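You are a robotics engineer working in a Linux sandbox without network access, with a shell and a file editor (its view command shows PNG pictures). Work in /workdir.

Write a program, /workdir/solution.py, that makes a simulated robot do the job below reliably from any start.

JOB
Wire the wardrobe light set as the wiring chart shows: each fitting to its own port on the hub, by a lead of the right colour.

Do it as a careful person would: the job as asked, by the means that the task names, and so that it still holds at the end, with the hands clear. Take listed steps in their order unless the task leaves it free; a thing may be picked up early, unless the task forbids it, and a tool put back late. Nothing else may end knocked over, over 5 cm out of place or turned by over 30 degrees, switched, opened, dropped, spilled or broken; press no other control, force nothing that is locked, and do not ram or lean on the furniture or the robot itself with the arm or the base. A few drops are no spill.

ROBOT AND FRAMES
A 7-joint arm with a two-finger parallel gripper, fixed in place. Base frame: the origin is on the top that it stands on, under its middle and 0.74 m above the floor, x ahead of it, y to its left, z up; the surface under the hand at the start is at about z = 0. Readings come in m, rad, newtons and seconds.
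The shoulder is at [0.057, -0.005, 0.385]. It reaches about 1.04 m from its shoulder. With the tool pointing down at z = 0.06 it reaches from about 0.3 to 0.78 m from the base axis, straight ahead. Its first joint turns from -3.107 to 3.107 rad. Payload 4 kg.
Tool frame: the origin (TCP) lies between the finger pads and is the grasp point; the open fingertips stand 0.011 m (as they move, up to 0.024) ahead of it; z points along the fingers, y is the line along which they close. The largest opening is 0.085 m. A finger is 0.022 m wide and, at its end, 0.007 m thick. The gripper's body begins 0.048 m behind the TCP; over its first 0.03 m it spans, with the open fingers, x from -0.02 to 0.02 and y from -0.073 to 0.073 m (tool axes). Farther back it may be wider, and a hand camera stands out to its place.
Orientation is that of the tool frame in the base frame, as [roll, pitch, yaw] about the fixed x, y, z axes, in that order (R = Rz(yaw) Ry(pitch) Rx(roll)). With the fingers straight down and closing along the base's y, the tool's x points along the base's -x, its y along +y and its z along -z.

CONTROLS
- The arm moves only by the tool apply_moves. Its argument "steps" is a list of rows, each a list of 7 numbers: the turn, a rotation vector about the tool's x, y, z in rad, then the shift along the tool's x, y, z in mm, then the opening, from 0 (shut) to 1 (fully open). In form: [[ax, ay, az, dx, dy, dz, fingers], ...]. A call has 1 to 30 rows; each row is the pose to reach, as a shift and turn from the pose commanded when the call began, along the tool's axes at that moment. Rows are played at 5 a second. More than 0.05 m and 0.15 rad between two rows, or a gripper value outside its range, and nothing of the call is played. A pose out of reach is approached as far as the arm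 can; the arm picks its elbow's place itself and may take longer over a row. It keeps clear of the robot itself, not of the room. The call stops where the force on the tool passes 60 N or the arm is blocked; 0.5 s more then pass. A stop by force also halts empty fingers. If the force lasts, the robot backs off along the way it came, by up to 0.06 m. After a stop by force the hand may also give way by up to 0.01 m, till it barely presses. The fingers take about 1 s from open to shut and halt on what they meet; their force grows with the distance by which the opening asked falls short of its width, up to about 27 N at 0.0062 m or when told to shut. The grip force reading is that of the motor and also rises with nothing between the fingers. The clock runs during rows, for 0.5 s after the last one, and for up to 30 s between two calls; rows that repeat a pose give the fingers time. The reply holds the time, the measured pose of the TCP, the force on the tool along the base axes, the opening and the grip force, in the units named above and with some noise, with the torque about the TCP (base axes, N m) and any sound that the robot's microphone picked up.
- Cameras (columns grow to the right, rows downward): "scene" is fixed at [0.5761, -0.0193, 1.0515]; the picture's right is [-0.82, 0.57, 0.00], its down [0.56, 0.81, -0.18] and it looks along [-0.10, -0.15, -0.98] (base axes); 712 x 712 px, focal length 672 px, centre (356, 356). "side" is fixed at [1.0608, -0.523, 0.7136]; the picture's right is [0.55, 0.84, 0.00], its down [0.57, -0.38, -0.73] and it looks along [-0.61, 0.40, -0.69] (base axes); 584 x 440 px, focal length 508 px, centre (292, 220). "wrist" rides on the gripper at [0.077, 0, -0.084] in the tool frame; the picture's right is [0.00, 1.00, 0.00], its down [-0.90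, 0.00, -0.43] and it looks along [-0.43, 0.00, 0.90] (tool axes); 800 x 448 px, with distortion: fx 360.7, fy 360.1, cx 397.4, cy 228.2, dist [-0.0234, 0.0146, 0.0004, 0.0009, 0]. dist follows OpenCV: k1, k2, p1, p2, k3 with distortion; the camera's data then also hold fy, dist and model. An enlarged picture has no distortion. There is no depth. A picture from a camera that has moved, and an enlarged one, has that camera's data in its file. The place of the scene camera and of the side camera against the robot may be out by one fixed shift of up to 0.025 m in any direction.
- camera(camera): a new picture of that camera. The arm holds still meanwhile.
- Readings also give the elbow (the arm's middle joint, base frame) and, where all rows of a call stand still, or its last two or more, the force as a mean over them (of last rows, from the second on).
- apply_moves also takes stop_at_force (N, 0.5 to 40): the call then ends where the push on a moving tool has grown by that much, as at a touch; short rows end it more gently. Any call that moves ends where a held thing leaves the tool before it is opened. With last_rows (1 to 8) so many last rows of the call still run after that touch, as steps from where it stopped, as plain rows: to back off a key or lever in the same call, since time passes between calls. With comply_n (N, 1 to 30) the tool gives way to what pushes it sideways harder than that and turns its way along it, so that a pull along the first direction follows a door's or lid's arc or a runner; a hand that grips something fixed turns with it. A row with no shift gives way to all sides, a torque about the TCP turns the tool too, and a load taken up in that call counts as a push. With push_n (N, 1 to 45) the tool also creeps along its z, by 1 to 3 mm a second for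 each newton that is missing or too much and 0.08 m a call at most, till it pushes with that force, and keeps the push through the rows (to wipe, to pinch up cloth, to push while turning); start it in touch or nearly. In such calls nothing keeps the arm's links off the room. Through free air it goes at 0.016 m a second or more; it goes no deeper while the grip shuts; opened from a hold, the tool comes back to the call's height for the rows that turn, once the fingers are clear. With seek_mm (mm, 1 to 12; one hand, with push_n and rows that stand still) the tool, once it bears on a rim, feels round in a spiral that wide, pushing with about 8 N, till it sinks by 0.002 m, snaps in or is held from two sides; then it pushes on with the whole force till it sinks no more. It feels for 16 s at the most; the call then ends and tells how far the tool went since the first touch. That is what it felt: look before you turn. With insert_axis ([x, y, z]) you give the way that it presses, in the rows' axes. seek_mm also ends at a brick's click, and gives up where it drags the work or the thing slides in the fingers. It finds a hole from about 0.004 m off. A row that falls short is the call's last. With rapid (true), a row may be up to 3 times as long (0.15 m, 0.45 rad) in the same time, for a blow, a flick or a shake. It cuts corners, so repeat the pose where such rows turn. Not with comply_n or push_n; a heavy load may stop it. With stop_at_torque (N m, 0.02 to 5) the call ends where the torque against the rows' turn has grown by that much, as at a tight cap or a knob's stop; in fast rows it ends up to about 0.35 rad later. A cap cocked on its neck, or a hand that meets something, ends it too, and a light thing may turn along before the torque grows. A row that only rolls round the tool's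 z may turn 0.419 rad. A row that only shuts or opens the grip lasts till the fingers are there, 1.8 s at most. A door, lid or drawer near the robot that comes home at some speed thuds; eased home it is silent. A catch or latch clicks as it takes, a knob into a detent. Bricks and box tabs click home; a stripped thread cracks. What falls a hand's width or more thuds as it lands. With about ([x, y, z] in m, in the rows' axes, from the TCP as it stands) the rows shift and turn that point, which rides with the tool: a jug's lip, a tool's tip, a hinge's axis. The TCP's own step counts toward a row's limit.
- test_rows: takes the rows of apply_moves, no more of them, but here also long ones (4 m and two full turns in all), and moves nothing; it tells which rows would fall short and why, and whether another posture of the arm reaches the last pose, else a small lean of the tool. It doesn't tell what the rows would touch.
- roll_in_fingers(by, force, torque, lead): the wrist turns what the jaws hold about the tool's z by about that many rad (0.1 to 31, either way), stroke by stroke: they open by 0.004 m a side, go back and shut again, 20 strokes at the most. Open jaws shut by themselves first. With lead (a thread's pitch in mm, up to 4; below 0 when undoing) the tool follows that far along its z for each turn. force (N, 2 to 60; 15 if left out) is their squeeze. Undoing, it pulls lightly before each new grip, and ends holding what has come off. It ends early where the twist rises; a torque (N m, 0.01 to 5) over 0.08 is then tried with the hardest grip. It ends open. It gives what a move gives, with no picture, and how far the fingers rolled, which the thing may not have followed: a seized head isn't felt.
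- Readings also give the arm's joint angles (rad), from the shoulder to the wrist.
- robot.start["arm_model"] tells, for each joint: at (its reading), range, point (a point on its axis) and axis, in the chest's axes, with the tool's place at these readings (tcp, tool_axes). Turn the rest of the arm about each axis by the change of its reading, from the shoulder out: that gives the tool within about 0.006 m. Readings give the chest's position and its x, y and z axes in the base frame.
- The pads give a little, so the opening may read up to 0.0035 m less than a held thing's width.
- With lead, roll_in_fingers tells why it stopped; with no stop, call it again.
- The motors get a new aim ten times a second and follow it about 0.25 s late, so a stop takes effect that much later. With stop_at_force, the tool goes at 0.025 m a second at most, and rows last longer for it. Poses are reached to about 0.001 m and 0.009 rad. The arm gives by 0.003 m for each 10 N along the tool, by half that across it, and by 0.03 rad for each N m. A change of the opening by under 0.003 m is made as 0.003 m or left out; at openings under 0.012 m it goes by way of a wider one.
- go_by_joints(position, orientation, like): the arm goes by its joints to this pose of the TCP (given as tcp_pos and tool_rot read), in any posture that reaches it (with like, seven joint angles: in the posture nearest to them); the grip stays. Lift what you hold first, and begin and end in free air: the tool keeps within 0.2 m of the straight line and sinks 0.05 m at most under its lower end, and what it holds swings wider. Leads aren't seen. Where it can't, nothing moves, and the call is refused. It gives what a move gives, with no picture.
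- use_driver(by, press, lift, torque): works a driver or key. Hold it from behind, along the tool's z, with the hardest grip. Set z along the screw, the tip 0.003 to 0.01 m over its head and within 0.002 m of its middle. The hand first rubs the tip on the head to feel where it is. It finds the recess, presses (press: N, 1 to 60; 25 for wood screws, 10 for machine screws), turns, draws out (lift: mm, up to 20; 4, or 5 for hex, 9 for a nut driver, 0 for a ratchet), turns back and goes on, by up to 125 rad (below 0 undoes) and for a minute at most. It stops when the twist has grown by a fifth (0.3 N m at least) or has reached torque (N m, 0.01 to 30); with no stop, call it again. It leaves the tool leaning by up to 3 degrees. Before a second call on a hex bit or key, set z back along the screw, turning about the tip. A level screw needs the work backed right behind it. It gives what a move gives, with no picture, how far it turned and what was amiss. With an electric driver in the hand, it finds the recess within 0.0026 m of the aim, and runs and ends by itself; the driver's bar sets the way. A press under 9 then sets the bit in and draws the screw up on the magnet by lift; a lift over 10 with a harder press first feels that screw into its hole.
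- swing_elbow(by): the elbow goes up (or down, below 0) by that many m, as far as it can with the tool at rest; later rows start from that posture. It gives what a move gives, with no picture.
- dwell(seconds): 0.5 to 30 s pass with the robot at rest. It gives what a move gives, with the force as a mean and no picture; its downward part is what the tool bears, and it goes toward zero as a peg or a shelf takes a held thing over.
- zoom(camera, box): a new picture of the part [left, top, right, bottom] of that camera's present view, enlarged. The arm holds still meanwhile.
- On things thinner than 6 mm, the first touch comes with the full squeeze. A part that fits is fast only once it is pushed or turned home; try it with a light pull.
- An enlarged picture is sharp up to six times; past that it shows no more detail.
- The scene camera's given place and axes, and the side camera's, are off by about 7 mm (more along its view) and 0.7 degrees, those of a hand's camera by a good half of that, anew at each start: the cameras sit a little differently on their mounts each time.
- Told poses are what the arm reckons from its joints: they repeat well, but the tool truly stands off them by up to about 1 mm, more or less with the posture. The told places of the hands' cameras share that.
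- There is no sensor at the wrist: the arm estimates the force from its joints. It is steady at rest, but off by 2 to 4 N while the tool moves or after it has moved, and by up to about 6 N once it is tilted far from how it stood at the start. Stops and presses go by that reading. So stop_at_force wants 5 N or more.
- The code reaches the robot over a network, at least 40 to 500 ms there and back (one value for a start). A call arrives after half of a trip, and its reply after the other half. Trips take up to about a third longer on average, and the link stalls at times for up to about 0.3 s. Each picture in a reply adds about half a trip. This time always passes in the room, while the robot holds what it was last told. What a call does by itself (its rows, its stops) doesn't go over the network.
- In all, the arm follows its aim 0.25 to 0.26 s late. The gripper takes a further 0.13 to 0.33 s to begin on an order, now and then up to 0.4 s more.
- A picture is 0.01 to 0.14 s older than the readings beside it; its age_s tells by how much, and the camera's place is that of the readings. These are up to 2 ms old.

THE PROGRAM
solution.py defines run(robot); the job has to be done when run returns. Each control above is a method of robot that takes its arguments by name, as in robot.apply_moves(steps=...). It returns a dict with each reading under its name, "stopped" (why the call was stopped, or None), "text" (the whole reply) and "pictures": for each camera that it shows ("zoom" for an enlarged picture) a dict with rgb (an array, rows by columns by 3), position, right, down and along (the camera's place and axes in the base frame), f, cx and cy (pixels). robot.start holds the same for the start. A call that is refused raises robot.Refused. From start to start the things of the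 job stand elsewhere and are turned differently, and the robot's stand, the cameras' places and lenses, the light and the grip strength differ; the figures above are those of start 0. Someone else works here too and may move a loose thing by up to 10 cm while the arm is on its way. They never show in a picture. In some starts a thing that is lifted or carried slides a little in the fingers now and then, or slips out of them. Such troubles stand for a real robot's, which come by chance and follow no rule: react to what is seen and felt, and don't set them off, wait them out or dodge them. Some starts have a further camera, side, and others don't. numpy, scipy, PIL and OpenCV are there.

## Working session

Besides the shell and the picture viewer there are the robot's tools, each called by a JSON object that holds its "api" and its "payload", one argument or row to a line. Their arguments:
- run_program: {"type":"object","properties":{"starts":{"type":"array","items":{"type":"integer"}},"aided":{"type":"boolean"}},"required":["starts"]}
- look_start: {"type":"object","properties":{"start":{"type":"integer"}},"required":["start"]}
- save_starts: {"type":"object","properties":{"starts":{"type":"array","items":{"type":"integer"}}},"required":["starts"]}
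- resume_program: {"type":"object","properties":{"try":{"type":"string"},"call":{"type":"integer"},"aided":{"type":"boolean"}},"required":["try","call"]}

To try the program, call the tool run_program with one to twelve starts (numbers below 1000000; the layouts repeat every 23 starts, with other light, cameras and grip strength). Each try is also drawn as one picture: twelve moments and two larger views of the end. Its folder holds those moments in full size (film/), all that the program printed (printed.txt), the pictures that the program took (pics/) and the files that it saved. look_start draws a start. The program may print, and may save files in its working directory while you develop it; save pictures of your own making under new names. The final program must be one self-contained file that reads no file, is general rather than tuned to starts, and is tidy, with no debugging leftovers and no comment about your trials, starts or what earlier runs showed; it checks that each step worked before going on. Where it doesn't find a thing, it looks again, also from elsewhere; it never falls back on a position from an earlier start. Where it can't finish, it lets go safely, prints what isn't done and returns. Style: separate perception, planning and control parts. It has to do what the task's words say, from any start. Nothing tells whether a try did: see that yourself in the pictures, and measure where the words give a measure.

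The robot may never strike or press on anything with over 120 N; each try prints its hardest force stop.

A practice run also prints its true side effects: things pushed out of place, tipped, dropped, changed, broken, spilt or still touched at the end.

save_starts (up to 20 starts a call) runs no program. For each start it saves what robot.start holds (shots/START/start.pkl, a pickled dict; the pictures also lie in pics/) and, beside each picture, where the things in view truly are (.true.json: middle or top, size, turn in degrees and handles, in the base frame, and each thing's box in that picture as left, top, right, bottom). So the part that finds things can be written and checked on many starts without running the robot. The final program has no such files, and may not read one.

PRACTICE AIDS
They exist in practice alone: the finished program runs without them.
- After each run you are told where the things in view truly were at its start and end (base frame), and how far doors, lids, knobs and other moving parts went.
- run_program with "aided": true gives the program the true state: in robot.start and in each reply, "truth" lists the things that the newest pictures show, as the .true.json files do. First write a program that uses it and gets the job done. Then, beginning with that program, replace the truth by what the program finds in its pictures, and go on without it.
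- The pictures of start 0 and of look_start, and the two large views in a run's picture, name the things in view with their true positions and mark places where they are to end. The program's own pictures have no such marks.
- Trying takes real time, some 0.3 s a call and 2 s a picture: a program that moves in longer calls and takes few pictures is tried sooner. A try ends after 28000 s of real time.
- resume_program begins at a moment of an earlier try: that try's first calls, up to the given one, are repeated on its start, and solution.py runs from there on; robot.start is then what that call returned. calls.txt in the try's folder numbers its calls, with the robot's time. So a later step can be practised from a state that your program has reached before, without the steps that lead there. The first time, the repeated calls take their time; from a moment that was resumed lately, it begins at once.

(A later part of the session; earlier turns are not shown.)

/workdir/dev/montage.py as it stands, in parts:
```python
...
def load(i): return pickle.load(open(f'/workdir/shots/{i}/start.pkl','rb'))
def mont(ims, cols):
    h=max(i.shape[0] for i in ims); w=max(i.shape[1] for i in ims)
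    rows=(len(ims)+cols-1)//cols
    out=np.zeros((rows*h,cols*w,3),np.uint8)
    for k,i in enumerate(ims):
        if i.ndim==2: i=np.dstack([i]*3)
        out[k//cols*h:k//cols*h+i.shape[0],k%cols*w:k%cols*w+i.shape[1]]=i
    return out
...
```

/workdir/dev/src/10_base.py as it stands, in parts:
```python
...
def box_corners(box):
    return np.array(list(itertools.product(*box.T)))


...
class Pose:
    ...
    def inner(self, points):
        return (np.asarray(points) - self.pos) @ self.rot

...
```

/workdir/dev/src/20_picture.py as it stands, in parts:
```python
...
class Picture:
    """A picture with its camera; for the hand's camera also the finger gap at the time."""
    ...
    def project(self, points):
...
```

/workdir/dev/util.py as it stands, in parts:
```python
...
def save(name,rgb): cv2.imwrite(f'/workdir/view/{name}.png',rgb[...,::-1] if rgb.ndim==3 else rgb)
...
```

```bash
cd /workdir/dev; cat lib.py util.py montage.py truths.py rec.py base.py ikfit.py t4.py; cat e7.py
```

```text
import glob
exec(''.join(open(f).read() for f in sorted(glob.glob('/workdir/dev/src/*.py'))))
from util import *; from montage import load,mont
import time
np.set_printoptions(precision=3,suppress=True,linewidth=170)
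import glob,json,cv2,numpy as np,pickle
def loadpic(f):
    p=json.load(open(f[:-4]+'.json'))
    for k in ('position','right','down','along','dist'):
        if k in p: p[k]=np.array(p[k],float)
    p['rgb']=np.ascontiguousarray(cv2.imread(f)[...,::-1]); p['name']=f.split('/')[-1][:-4]
    return p
def loadrun(d): return [loadpic(f) for f in sorted(glob.glob(f'/workdir/runs/{d}*/pics/*.png'))]
def save(name,rgb): cv2.imwrite(f'/workdir/view/{name}.png',rgb[...,::-1] if rgb.ndim==3 else rgb)
def loadrec(d,images=False):
    d=sorted(glob.glob(f'/workdir/runs/{d}*'))[0]; f=open(d+'/rec.pkl','rb'); L=[]
    while True:
        try: L.append(pickle.load(f))
        except Exception: break
    files=sorted([x for x in glob.glob(d+'/pics/*.png') if '/000_' not in x],key=lambda x:int(x.split('/')[-1].split('_')[0])); i=0
    for name,k,r in L:
        for c,p in r['pictures'].items():
            if name=='start': p['file']=f'{d}/pics/000_{c}.png'
            else: p['file']=files[i] if i<len(files) else None; i+=1
            if images: withrgb(p)
    return L
def withrgb(p):
    p['rgb']=np.ascontiguousarray(cv2.imread(p['file'])[...,::-1]); return p
import pickle, numpy as np, cv2, sys
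def load(i): return pickle.load(open(f'/workdir/shots/{i}/start.pkl','rb'))
def mont(ims, cols):
    h=max(i.shape[0] for i in ims); w=max(i.shape[1] for i in ims)
    rows=(len(ims)+cols-1)//cols
    out=np.zeros((rows*h,cols*w,3),np.uint8)
    for k,i in enumerate(ims):
        if i.ndim==2: i=np.dstack([i]*3)
        out[k//cols*h:k//cols*h+i.shape[0],k%cols*w:k%cols*w+i.shape[1]]=i
    return out
if __name__=='__main__':
    for g in range(0,28,4):
        ims=[]
        for i in range(g,g+4):
            im=np.ascontiguousarray(load(i)['pictures']['scene']['rgb'][...,::-1])
            cv2.putText(im,str(i),(10,30),0,1,(0,255,255),2); ims.append(im)
        cv2.imwrite(f'/workdir/view/m{g//4}.png',mont(ims,2))
import json,glob,numpy as np
def things(i):
    out={}
    for f in glob.glob(f'/workdir/shots/{i}/pics/*.true.json'):
        for t in json.load(open(f))['things']:
            out[(t['name'],tuple(t.get('centre',t.get('top',[]))))]=t
    return list(out.values())
if __name__=='__main__':
    names=set()
    for i in range(28):
        T=things(i); names|={t['name'] for t in T}
        P=[t for t in T if 'plug' in t['name']]
        print(i,len(P),' '.join(f"{t['name'][0]}({t['centre'][0]:.2f},{t['centre'][1]:.2f},r{np.hypot(t['centre'][0]-.06,t['centre'][1]):.2f})" for t in P[::2]), 'z',min(t['centre'][2] for t in P))
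    print(names)


class _Rec:
    def __init__(s, robot):
        import pickle
        s._r = robot; s.start = robot.start; s.Refused = robot.Refused; s._f = open('rec.pkl', 'wb'); s._n = 0; s.calls = 0
        s._dump('start', {}, robot.start)

    def _dump(s, name, k, r):
        import pickle
        r = dict(r); r['pictures'] = {c: {a: b for a, b in p.items() if a != 'rgb'} for c, p in r.get('pictures', {}).items()}
        pickle.dump((name, k, r), s._f); s._f.flush()

    def __getattr__(s, name):
        def f(**k):
            r = getattr(s._r, name)(**k); s.calls += 1; s._dump(name, k, r); return r
        return f
import time, json, os
import numpy as np, cv2
from scipy.spatial.transform import Rotation as Rot

def unit(v):
    v=np.asarray(v,float); return v/np.linalg.norm(v)
def cam_R(p): return np.array([p['right'],p['down'],p['along']],float).T
def ray(p,uv):
    uv=np.asarray(uv,float).reshape(-1,2)
    K=np.array([[p['f'],0,p['cx']],[0,p.get('fy',p['f']),p['cy']],[0,0,1.]])
    xy=cv2.undistortPoints(uv[:,None],K,np.asarray(p.get('dist',np.zeros(5)),float))[:,0]
    return np.c_[xy,np.ones(len(xy))]@cam_R(p).T
def on_z(p,uv,z):
    d=ray(p,uv); o=np.asarray(p['position']); return o+d*((z-o[2])/d[:,2])[:,None]
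def proj(p,X):
    X=(np.asarray(X,float).reshape(-1,3)-p['position'])@cam_R(p)
    K=np.array([[p['f'],0,p['cx']],[0,p.get('fy',p['f']),p['cy']],[0,0,1.]])
    return cv2.projectPoints(X,np.zeros(3),np.zeros(3),K,np.asarray(p.get('dist',np.zeros(5)),float))[0][:,0]
class Arm:
    def __init__(s,robot):
        s.r=robot; s.last=robot.start; s.open=min(1,robot.start['finger_gap']/.085)
    @property
    def p(s): return np.array(s.last['tcp_pos'])
    @property
    def R(s): return Rot.from_euler('xyz',s.last['tool_rot']).as_matrix()
    def call(s,name,show=True,**k):
        t=time.time(); r=getattr(s.r,name)(**k)
        if 'tcp_pos' in r: s.last=r
        if show: print(name,'real %.1f'%(time.time()-t),'t',r.get('t'),r.get('tcp_pos'),r.get('tool_rot'),'F',r.get('wrist_force'),'gap',r.get('finger_gap'),r.get('finger_force'),r.get('stopped'),list(r.get('pictures',{})),flush=True)
        return r
    def rows(s,p,R,op,step=.045,turn=.14):
        d=s.R.T@(np.asarray(p)-s.p); w=Rot.from_matrix(s.R.T@R).as_rotvec()
        n=int(max(1,np.ceil(np.linalg.norm(d)/step),np.ceil(np.linalg.norm(w)/turn)))
        return [[*map(float,w*k/n),*map(float,d*1000*k/n),float(op)] for k in range(1,n+1)]
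    def move(s,p=None,R=None,gap=None,step=.045,turn=.14,hold=0,**k):
        p=s.p if p is None else p; R=s.R if R is None else R
        if gap is not None: s.open=gap/.085
        while True:
            rows=s.rows(p,R,s.open,step,turn); rows+=[rows[-1]]*hold
            r=s.call('apply_moves',steps=rows[:30],**k)
            if len(rows)<=30 or r['stopped']: return r
def tool(fwd,pitch=0,roll=0):
    f=unit([fwd[0],fwd[1],0]); x=-f; z=np.array([0,0,-1.]); R=np.array([x,np.cross(z,x),z]).T
    return R@Rot.from_rotvec([roll,0,0]).as_matrix()@Rot.from_rotvec([0,pitch,0]).as_matrix()
from base import *; from util import *
np.set_printoptions(precision=2,suppress=True,linewidth=170)
L=loadrec('011'); S=L[0][2]; m=S['arm_model']
C=np.array(S['chest axes']).T; c=np.array(S['chest position'])
pt=np.array(m['point'])@C.T+c; ax=np.array(m['axis'])@C.T; ax/=np.linalg.norm(ax,axis=1)[:,None]; at=np.array(m['at']); p0=C@m['tcp']+c; R0=Rot.from_euler('xyz',S['tool_rot']).as_matrix(); rng=np.array(m['range'])
def fk(q):
    R=np.eye(3);t=np.zeros(3);P=[];W=[]
    for i in range(7):
        P.append(R@pt[i]+t);W.append(R@ax[i]);r=Rot.from_rotvec(ax[i]*(q[i]-at[i])).as_matrix();t=t+R@(pt[i]-r@pt[i]);R=R@r
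    p=R@p0+t;W=np.array(W);return p,R@R0,np.c_[np.cross(W,p-np.array(P)),W].T
def sim(q,p1,R1,n=40):
    pa,Ra,_=fk(q);w=Rot.from_matrix(Ra.T@R1).as_rotvec()
    for k in list(range(1,n+1))+[n,n]:
        p,R,J=fk(q);e=np.r_[pa+(p1-pa)*k/n-p,Rot.from_matrix(Ra@Rot.from_rotvec(w*k/n).as_matrix()@R.T).as_rotvec()]
        q=q+np.linalg.pinv(J)@e
    return q
if __name__=='__main__':
  prev=S;A=[];b=[]
  for i,(n,k,r) in enumerate(L[1:]):
    if 'joint angles' not in r: continue
    q0=np.array(prev['joint angles']);q=np.array(r['joint angles']);p,R,J=fk(q)
    if n=='apply_moves' and k['steps'][0][3]==-3.5: print('push',q-q0,np.array(r['tcp_pos'])*1000,r['wrist_force'],r['moment'])
    else: print(n[:5],len(k.get('steps',[])),'%.1f'%(r['t']-prev['t']),q,(q-sim(q0,p,R))[[2,6]],'%.1f'%(np.linalg.norm(p-r['tcp_pos'])*1000),[l[:90] for l in r['text'].split('\n') if not l.startswith(('t:','tcp','tool_rot','wrist_f','moment','finger','joint','elbow','chest','mean'))])
    prev=r
from lib import *; from truths import things
K=pickle.load(open('kits.pkl','rb'));C={}
for i in range(28):
    p=Picture(load(i)['pictures']['scene']);k=Pose(*K[i]);t=time.time();c,s=locate_chart(p,k);C[i]=(c.pos,c.rot)
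    w=read_chart(p,c);print(i,np.round(k.inner(c.pos)[:2]*1000),'%.2f %.2f %.1fs'%((k.rot.T@c.rot)[1,0],s,time.time()-t),w and ''.join(f'{x.hub}{x.colour[0]}' for x in w),end=' | ')
pickle.dump(C,open('charts.pkl','wb'))
P={p['name'][:3]:p for p in loadrun('005')};kit=Pose(*K[0]);S=[]
for n in ('010','070','077','084','063'):
    p=Picture(P[n],.085);t=time.time()
    if not S: kit,sc=locate_kit([p],kit);print(kit.pos,sc)
    else: p.remount(err)
    S.append((p,*port_sightings(p,kit,.012)));kit,err,m=calibrate(S,kit);print(len(S[-1][1]),kit.pos*1000,err*1000,m,time.time()-t)
p=Picture(P['087'],.085).remount(err);c,s=locate_chart(p,kit);print(kit.inner(c.pos),s,[str(w) for w in read_chart(p,c) or []])
def run(robot):
    import sys; sys.stdout=open('log.txt','w')
    robot=_Rec(robot); A=Arm(robot)
    o=np.array([.43943,-.30829,0]); u=unit([-1,.00246,0]); z=np.array([0,0,1.]); v=np.cross(z,u)
    def side(): robot.camera(camera='side')
    d=np.array([.5,-.866,0]); g=np.array([.543,-.245,0])-.003*d
    A.move(g+.08*z,tool(d),gap=.025)
    A.move(g+.025*z,tool(d),step=.02)
    A.move(gap=0)
    A.move(g+.2*z-.05*d,step=.03); side()
    A.move(g+.42*z-.05*d,step=.03); side(); robot.dwell(seconds=1); side()
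    port=o-.085*u+.032*z; L=o+.1*u-.25*v
    A.move(L+.42*z,tool(port-L),step=.03); side()
    A.move(L+.36*z,step=.03); side()
    A.move(L+.5*(port-L)+.2*z,step=.03); side()
    A.move(port-.04*v+.07*z,tool(v),step=.03); side()
    A.move(port-.035*v+.017*u+.0195*z,tool(v),step=.02); robot.camera(camera='scene')
    for i in range(7): A.call('apply_moves',steps=[[0,0,0,-3.5,0,0,0]]*2)
    A.call('apply_moves',steps=[[0,0,0,30,0,0,0]]*2)
    A.move(port-.1*v+.03*z,tool(v)); A.move(gap=.03); A.move(A.p+.2*z)
    for P,a,pitch,roll in (([.5,0,.2],-1.5,0,0),([.7,0,.1],-2.5,0,0),([.35,0,.1],-1.5,0,0),([.35,-.05,.3],-.5,0,0),([.5,-.05,.2],-.2,0,0),([.5,-.05,.2],.1,0,0),([.5,-.05,.2],.4,0,0),([.5,-.05,.2],.7,0,0),([.5,-.05,.2],-1,0,0),([.5,-.05,.2],-2.5,0,0),([.5,-.05,.2],-4,0,0),([.5,-.05,.2],-4,.4,0),([.5,-.05,.2],-4,0,.4),([.2,-.3,.3],-4,0,0),([.6,-.2,.3],-3,0,0)):
        A.move(P,tool([np.cos(a),np.sin(a)],pitch,roll))
    A.call('go_by_joints',position=[.5,-.05,.2],orientation=[3.14,0,3.14],like=[0,.6,.8,1.7,2.6,-1,0])
    for P,a,pitch,roll in (([.5,0,.2],1,0,0),([.7,0,.1],0,0,0),([.35,0,.1],-1.5,0,0)):
        A.move(P,tool([np.cos(a),np.sin(a)],pitch,roll))
    A.call('swing_elbow',by=-.05)
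    A.call('go_by_joints',position=A.last['tcp_pos'],orientation=A.last['tool_rot'],like=[0,.6,.5,2.3,2.6,-.3,1.5])
    sys.stdout.flush()
```

View /workdir/start0/pics/000_scene.png

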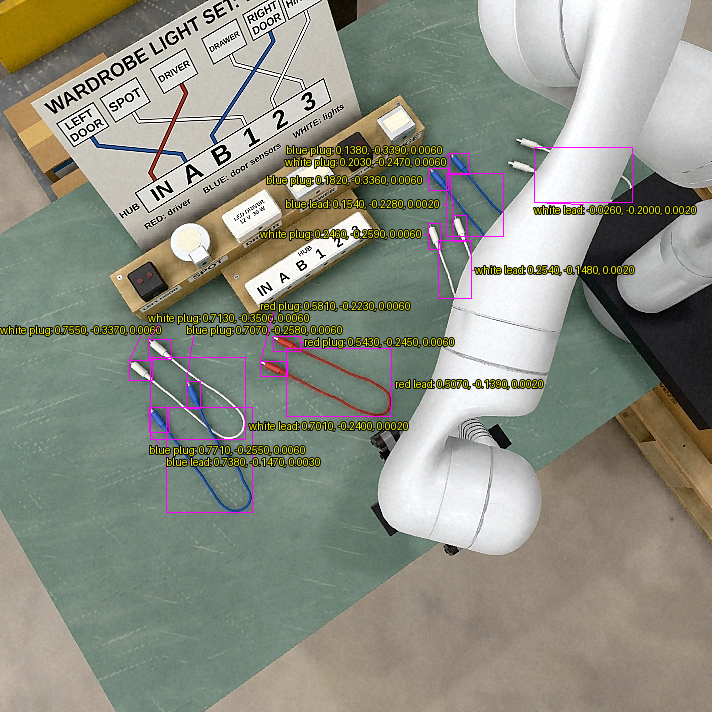

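View /workdir/start0/pics/000_side.png

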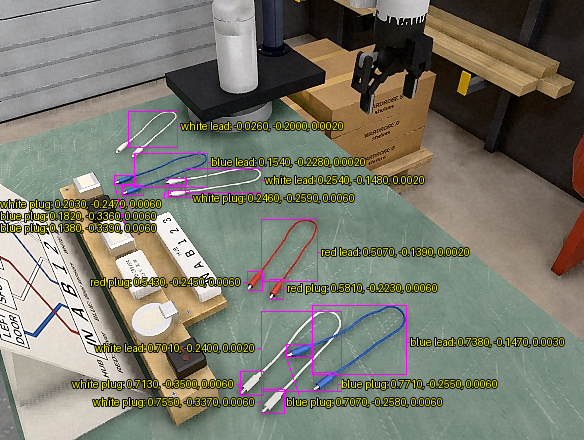

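```bash
cd /workdir/dev; cat > /tmp/a.py <<'E'
from lib import *
for i in (0,5):
    S=load(i); m=S['arm_model']
    for k in m: print(k,np.round(np.array(m[k]),4).tolist() if k!='text' else m[k])
    print(S['chest position'],S['chest axes'],S['joint angles'],S['tcp_pos'],S['tool_rot'],S['elbow'])
K=pickle.load(open('kits.pkl','rb'))
for i in range(23):
    S=load(i); print(i,S['tcp_pos'],S['tool_rot'],S['joint angles'],list(S['pictures']),np.round(K[i][0][:2],2))
E
PYTHONPATH=. python /tmp/a.py
```

```text
Traceback (most recent call last):
  File "/tmp/a.py", line 1, in <module>
    from lib import *
  File "/workdir/dev/lib.py", line 2, in <module>
    exec(''.join(open(f).read() for f in sorted(glob.glob('/workdir/dev/src/*.py'))))
    ~~~~^^^^^^^^^^^^^^^^^^^^^^^^^^^^^^^^^^^^^^^^^^^^^^^^^^^^^^^^^^^^^^^^^^^^^^^^^^^^^
  File "<string>", line 11, in <module>
ModuleNotFoundError: No module named 'cv2'
```

```bash
cd /workdir/dev; cat > /tmp/a.py <<'E'
from lib import *
ims=[]
for i in (1,2,3,5,6,15):
    im=np.ascontiguousarray(load(i)['pictures']['scene']['rgb']); im=cv2.resize(im,(600,600),interpolation=cv2.INTER_AREA); cv2.putText(im,str(i),(10,30),0,1,(255,255,0),2); ims.append(im)
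save('types',mont(ims,3))
E
PYTHONPATH=. python /tmp/a.py
```

```text
Traceback (most recent call last):
  File "/tmp/a.py", line 1, in <module>
    from lib import *
  File "/workdir/dev/lib.py", line 2, in <module>
    exec(''.join(open(f).read() for f in sorted(glob.glob('/workdir/dev/src/*.py'))))
    ~~~~^^^^^^^^^^^^^^^^^^^^^^^^^^^^^^^^^^^^^^^^^^^^^^^^^^^^^^^^^^^^^^^^^^^^^^^^^^^^^
  File "<string>", line 11, in <module>
ModuleNotFoundError: No module named 'cv2'
```

View /workdir/view/types.png

```text
The path /workdir/view/types.png does not exist. Please provide a valid path.
```

```bash
cd /workdir/dev; echo $PYTHONPATH; python - <<'E'
from lib import *
for i in (0,):
    S=load(i); m=S['arm_model']
    for k in m: print(k,np.round(np.array(m[k]),4).tolist())
    print(S['chest position'],S['chest axes'],S['joint angles'],S['tcp_pos'],S['tool_rot'],S['elbow'])
K=pickle.load(open('kits.pkl','rb'))
for i in range(23):
    S=load(i); print(i,S['tcp_pos'],S['tool_rot'],S['joint angles'],len(S['pictures']),np.round(K[i][0][:2],2))
ims=[]
for i in (1,2,3,5,6,15):
    im=np.ascontiguousarray(load(i)['pictures']['scene']['rgb']); im=cv2.resize(im,(600,600),interpolation=cv2.INTER_AREA); cv2.putText(im,str(i),(10,30),0,1,(255,255,0),2); ims.append(im)
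save('types',mont(ims,3))
E
```

```text
at [-0.5524, 0.7931, -1.1289, 1.6123, 0.7493, 1.2296, 2.4138]
range [[-3.0543, 3.0543], [-2.1991, 2.1991], [-3.0543, 3.0543], [0.0349, 2.5307], [-3.0543, 3.0543], [-2.042, 2.042], [-3.0543, 3.0543]]
point [[0.06, 0.0, -0.1283], [0.0572, -0.0046, 0.0], [0.1814, -0.0887, 0.1476], [0.307, -0.1629, 0.2994], [0.4518, -0.0278, 0.2339], [0.5262, 0.0388, 0.1986], [0.5259, 0.0394, 0.0311]]
axis [[0.0, 0.0, 1.0], [0.5247, 0.8513, 0.0], [-0.6066, 0.3739, -0.7016], [-0.3154, 0.6969, 0.6441], [-0.704, -0.627, 0.3336], [-0.6644, 0.7474, 0.0026], [0.001, -0.0027, 1.0]]Traceback (most recent call last):
    return bound(*args, **kwds)
numpy._core._exceptions._UFuncOutputCastingError: Cannot cast ufunc 'multiply' output from dtype('float64') to dtype('bool') with casting rule 'same_kind'

During handling of the above exception, another exception occurred:

Traceback (most recent call last):
  File "<stdin>", line 4, in <module>
numpy._core._exceptions._UFuncOutputCastingError: Cannot cast ufunc 'multiply' output from dtype('float64') to dtype('bool') with casting rule 'same_kind'
```

View /workdir/view/types.png

```text
The path /workdir/view/types.png does not exist. Please provide a valid path.
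```

```bash
cd /workdir/dev; python - <<'E'
from lib import *
for i in (0,):
    S=load(i); m=S['arm_model']
    for k in list(m)[4:]: print(k,m[k])
    print(S['chest position'],S['chest axes'],S['joint angles'],S['tcp_pos'],S['tool_rot'],S['elbow'])
K=pickle.load(open('kits.pkl','rb'))
for i in range(23):
    S=load(i); print(i,S['tcp_pos'],S['tool_rot'],S['joint angles'],len(S['pictures']),np.round(K[i][0][:2],2),S['chest position'])
ims=[]
for i in (1,2,3,5,6,15):
    im=np.ascontiguousarray(load(i)['pictures']['scene']['rgb']); im=cv2.resize(im,(600,600),interpolation=cv2.INTER_AREA); cv2.putText(im,str(i),(10,30),0,1,(255,255,0),2); ims.append(im)
save('types',mont(ims,3))
E
```

```text
slides [False, False, False, False, False, False, False]
tcp [0.5258, 0.0397, -0.1109]
tool_axes [[-1.0, 0.0011, 0.001], [0.0011, 1.0, 0.0027], [-0.001, 0.0027, -1.0]]
[0.0001, 0.0, 0.3848] [[1.0, -0.0004, 0.0], [0.0004, 1.0, 0.0], [0.0, 0.0, 1.0]] [-0.552, 0.792, -1.129, 1.613, 0.749, 1.23, 2.414] [0.5257, 0.0394, 0.274] [3.138, -0.002, 3.14] [0.3068, -0.1631, 0.6841]
0 [0.5257, 0.0394, 0.274] [3.138, -0.002, 3.14] [-0.552, 0.792, -1.129, 1.613, 0.749, 1.23, 2.414] 3 [ 0.44 -0.32] [0.0001, 0.0, 0.3848]
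1 [0.3973, 0.3705, 0.2845] [-3.142, 0.0, -3.141] [0.808, 0.56, -0.035, 1.499, 0.021, 1.082, 2.295] 3 [0.44 0.21] [-0.0, 0.0, 0.3848]
2 [0.474, 0.203, 0.2697] [3.141, 0.0, -3.141] [0.075, 0.572, -0.583, 1.651, 0.356, 1.026, 2.37] 3 [0.51 0.26] [0.0, -0.0001, 0.3846]
3 [0.4849, -0.2446, 0.304] [-3.141, -0.002, -3.142] [-0.239, 0.536, 0.452, 1.518, -0.246, 1.145, -2.403] 3 [ 0.25 -0.1 ] [0.0, -0.0002, 0.3848]
4 [0.4692, -0.2734, 0.3266] [3.14, 0.002, -3.141] [-0.354, 0.508, 0.379, 1.471, -0.197, 1.199, -2.381] 3 [ 0.3  -0.14] [0.0002, 0.0001, 0.3847]
5 [0.4772, 0.2562, 0.2817] [3.141, 0.0, 3.14] [0.29, 0.581, -0.415, 1.534, 0.253, 1.08, 2.377] 3 [0.34 0.42] [0.0003, -0.0001, 0.3847]
6 [0.4849, -0.2457, 0.3479] [-3.142, 0.0, 3.141] [-0.251, 0.492, 0.438, 1.435, -0.211, 1.26, -2.433] 3 [ 0.5  -0.18] [-0.0002, 0.0, 0.3849]
7 [0.5056, 0.1996, 0.2816] [-3.141, 0.0, 3.14] [0.044, 0.62, -0.614, 1.536, 0.384, 1.108, 2.398] 3 [0.32 0.44] [-0.0, 0.0, 0.3849]
8 [0.5373, 0.0835, 0.3128] [3.14, 0.002, 3.141] [-0.408, 0.723, -1.042, 1.491, 0.635, 1.293, 2.442] 3 [ 0.28 -0.12] [-0.0, -0.0002, 0.3847]
9 [0.0996, 0.4483, 0.361] [-3.14, 0.0, -3.142] [1.417, 0.38, -0.091, 1.534, 0.037, 1.23, 1.628] 3 [0.29 0.44] [-0.0001, -0.0001, 0.3849]
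10 [0.5175, -0.1653, 0.3229] [-3.14, 0.0, -3.138] [0.105, 0.555, 0.731, 1.506, -0.38, 1.229, -2.457] 3 [ 0.44 -0.16] [0.0001, -0.0001, 0.3849]
11 [0.2771, 0.3519, 0.2681] [3.142, 0.0, 3.141] [0.911, 0.412, -0.141, 1.826, 0.072, 0.908, 2.056] 3 [0.3  0.45] [0.0, -0.0, 0.385]
12 [0.3268, 0.325, 0.3671] [-3.141, 0.0, 3.141] [0.792, 0.309, -0.119, 1.62, 0.038, 1.215, 2.224] 3 [0.48 0.11] [0.0001, 0.0, 0.3848]
13 [0.5351, -0.0987, 0.3301] [3.141, 0.0, -3.14] [0.319, 0.579, 0.869, 1.499, -0.452, 1.274, -2.538] 3 [0.51 0.22] [0.0, -0.0002, 0.3849]
14 [0.4998, -0.1065, 0.2904] [3.141, 0.002, 3.14] [0.344, 0.565, 0.904, 1.689, -0.485, 1.126, -2.445] 3 [0.46 0.13] [-0.0001, 0.0001, 0.3849]
15 [0.306, 0.3436, 0.3639] [3.14, 0.0, -3.141] [0.888, 0.312, -0.079, 1.623, 0.026, 1.204, 2.171] 3 [0.31 0.05] [0.0002, 0.0001, 0.3849]
16 [0.453, -0.3171, 0.3052] [-3.141, 0.0, 3.142] [-0.538, 0.548, 0.232, 1.456, -0.131, 1.152, -2.351] 3 [0.33 0.  ] [-0.0001, 0.0001, 0.3848]
17 [0.3556, 0.3008, 0.2763] [-3.141, 0.0, 3.142] [0.672, 0.419, -0.164, 1.785, 0.082, 0.944, 2.271] 3 [0.34 0.46] [0.0001, -0.0002, 0.3848]
18 [0.4735, -0.3039, 0.2879] [3.14, 0.002, 3.136] [-0.473, 0.586, 0.271, 1.456, -0.166, 1.122, -2.374] 3 [ 0.42 -0.32] [0.0, -0.0001, 0.3849]
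19 [0.2885, 0.4053, 0.3299] [-3.142, 0.0, -3.141] [0.976, 0.442, -0.117, 1.546, 0.054, 1.157, 2.039] 3 [0.32 0.45] [0.0001, -0.0, 0.3847]
20 [0.5435, -0.0192, 0.3098] [-3.141, 0.0, -3.142] [-0.674, 0.813, -1.215, 1.494, 0.77, 1.368, 2.55] 3 [0.48 0.14] [0.0002, -0.0002, 0.3849]
21 [0.5573, -0.1865, 0.2814] [-3.142, 0.0, -3.141] [0.021, 0.689, 0.681, 1.405, -0.443, 1.201, -2.435] 3 [0.43 0.12] [0.0, 0.0001, 0.3849]
22 [0.3352, 0.428, 0.2638] [-3.141, 0.0, 3.142] [0.904, 0.607, -0.152, 1.497, 0.101, 1.044, 2.061] 3 [0.31 0.45] [0.0001, -0.0001, 0.3847]
```

View /workdir/view/types.png

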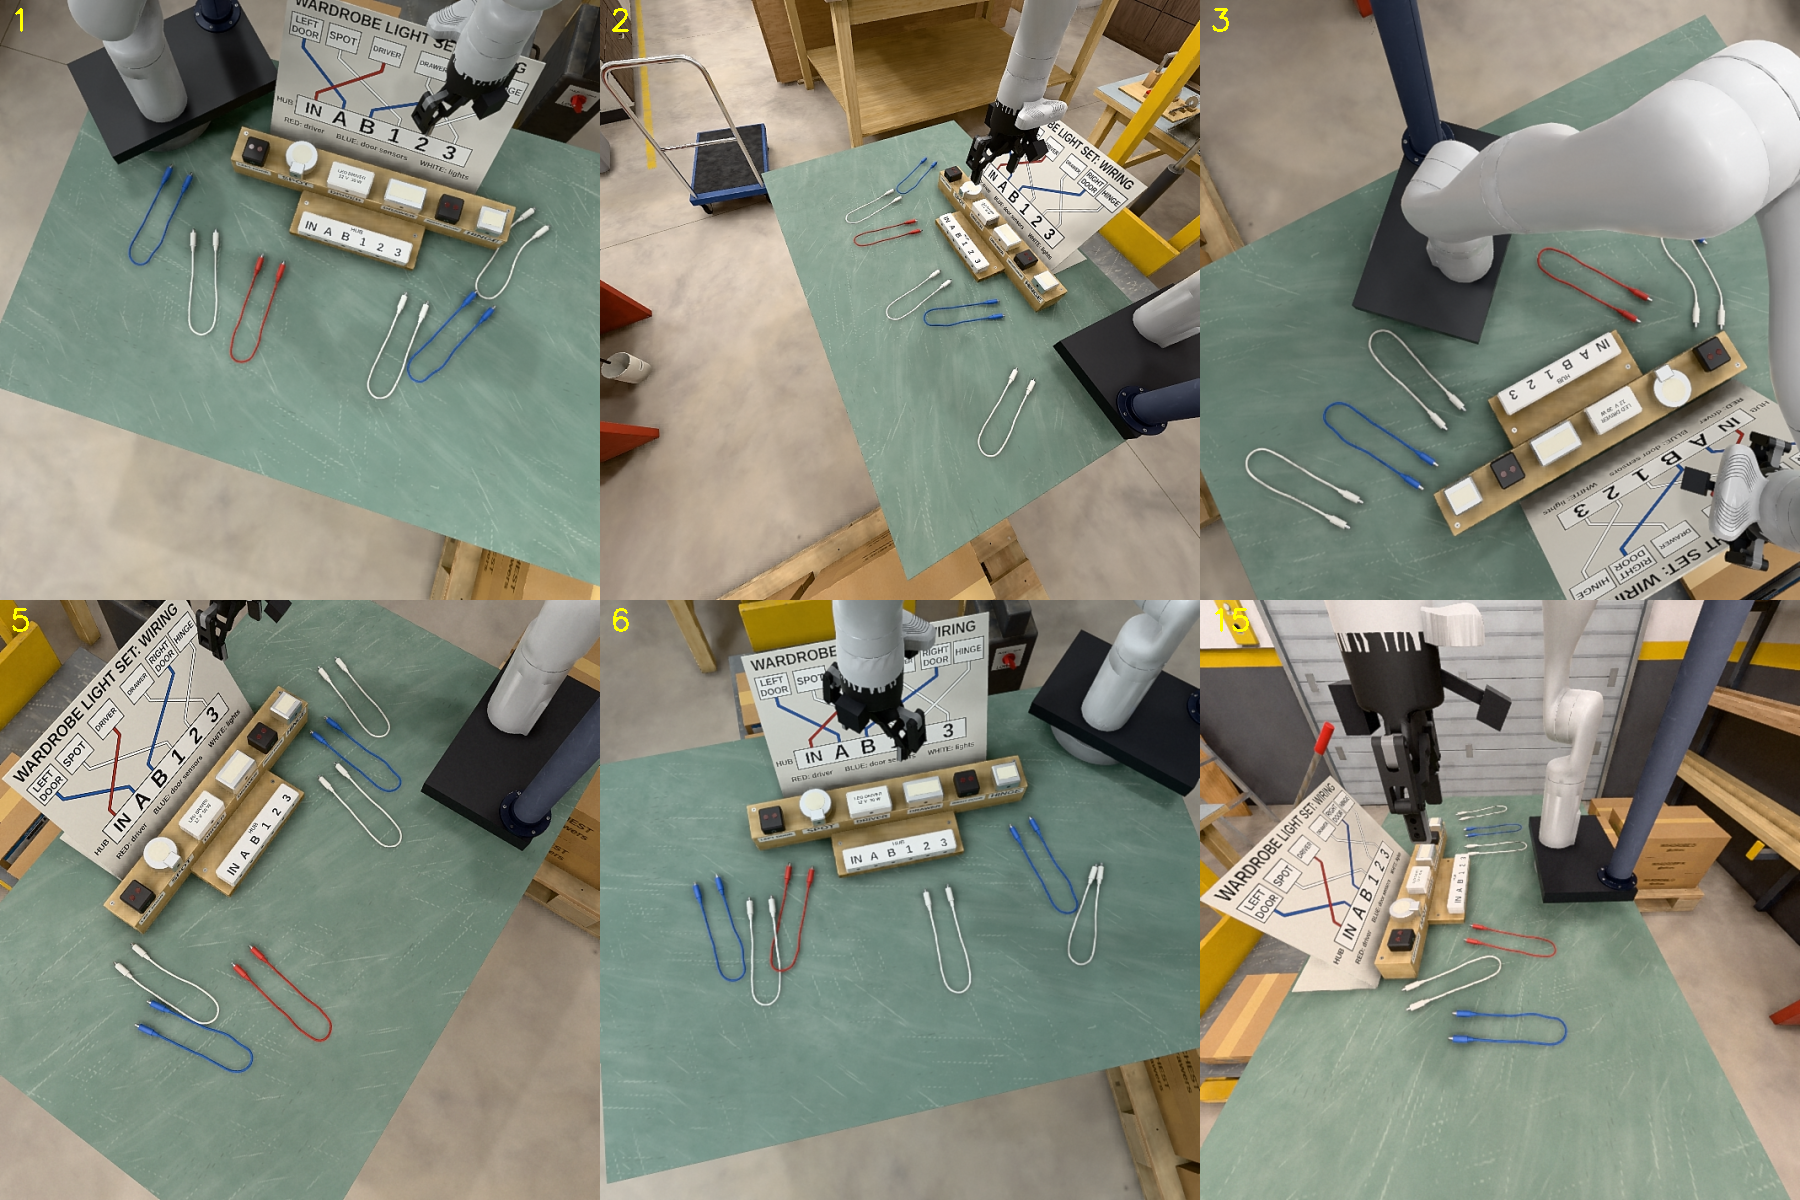

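```bash
cd /workdir/dev; python - <<'E'
from lib import *
for i in range(0,28,3):
    S=load(i); p=Picture(S['pictures']['wrist']); T=Pose(np.array(S['tcp_pos']),Rotation.from_euler('xyz',S['tool_rot']).as_matrix())
    print(i,T.inner(p.told.pos)*1000,T.rot.T@p.told.rot[:,2],p.focal,p.centre,p.rgb.shape)
ims=[]
for i,c in ((1,'scene'),(3,'scene'),(15,'scene'),(0,'side'),(5,'scene'),(4,'scene')):
    p=Picture(load(i)['pictures'][c]); im=np.ascontiguousarray(np.uint8(p.rgb)); im=np.uint8(255*(im/255.)**.6)
    for b in STAND_BOXES:
        C=box_corners(b)
        for a in range(8):
            for k in (1,2,4):
                if a&k==0:
                    P=np.linspace(C[a],C[a|k],30); P=P[p.camera.inner(P)[:,2]>.1]
                    if len(P)>1: cv2.polylines(im,[np.int32(p.project(P))],False,(255,255,0),1)
    u,v=np.int32(p.project(np.array([0.02,0.04,.1]))); im=cv2.copyMakeBorder(im,300,300,300,300,0)[v+100:v+500,u+80:u+520]
    ims.append(im)
save('stand',mont(ims,3))
E
```

```text
0 [ 76.97    0.681 -84.544] [-0.43  -0.001  0.903] [360.7 360.1] [396.9 227.7] (448, 800, 3)
3 [ 76.97   -0.782 -84.946] [-0.431 -0.001  0.902] [360.7 360.1] [396.9 227.7] (448, 800, 3)
6 [ 76.5     0.389 -85.   ] [-0.432 -0.001  0.902] [360.7 360.1] [396.9 227.7] (448, 800, 3)
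9 [ 76.2     0.334 -84.801] [-0.43   0.     0.903] [360.7 360.1] [396.9 227.7] (448, 800, 3)
12 [ 77.5    -0.296 -85.   ] [-0.43  -0.001  0.903] [360.7 360.1] [396.9 227.7] (448, 800, 3)
15 [ 76.9     0.581 -84.899] [-0.431  0.     0.903] [360.7 360.1] [396.9 227.7] (448, 800, 3)
18 [ 76.53   -0.294 -84.654] [-0.43   0.001  0.903] [360.7 360.1] [396.9 227.7] (448, 800, 3)
21 [ 76.7    0.48 -84.8 ] [-0.431 -0.     0.902] [360.7 360.1] [396.9 227.7] (448, 800, 3)
24 [ 76.001   0.514 -85.   ] [-0.428 -0.     0.904] [360.7 360.1] [396.9 227.7] (448, 800, 3)
27 [ 76.5     0.172 -84.8  ] [-0.43  -0.002  0.903] [360.7 360.1] [396.9 227.7] (448, 800, 3)
```

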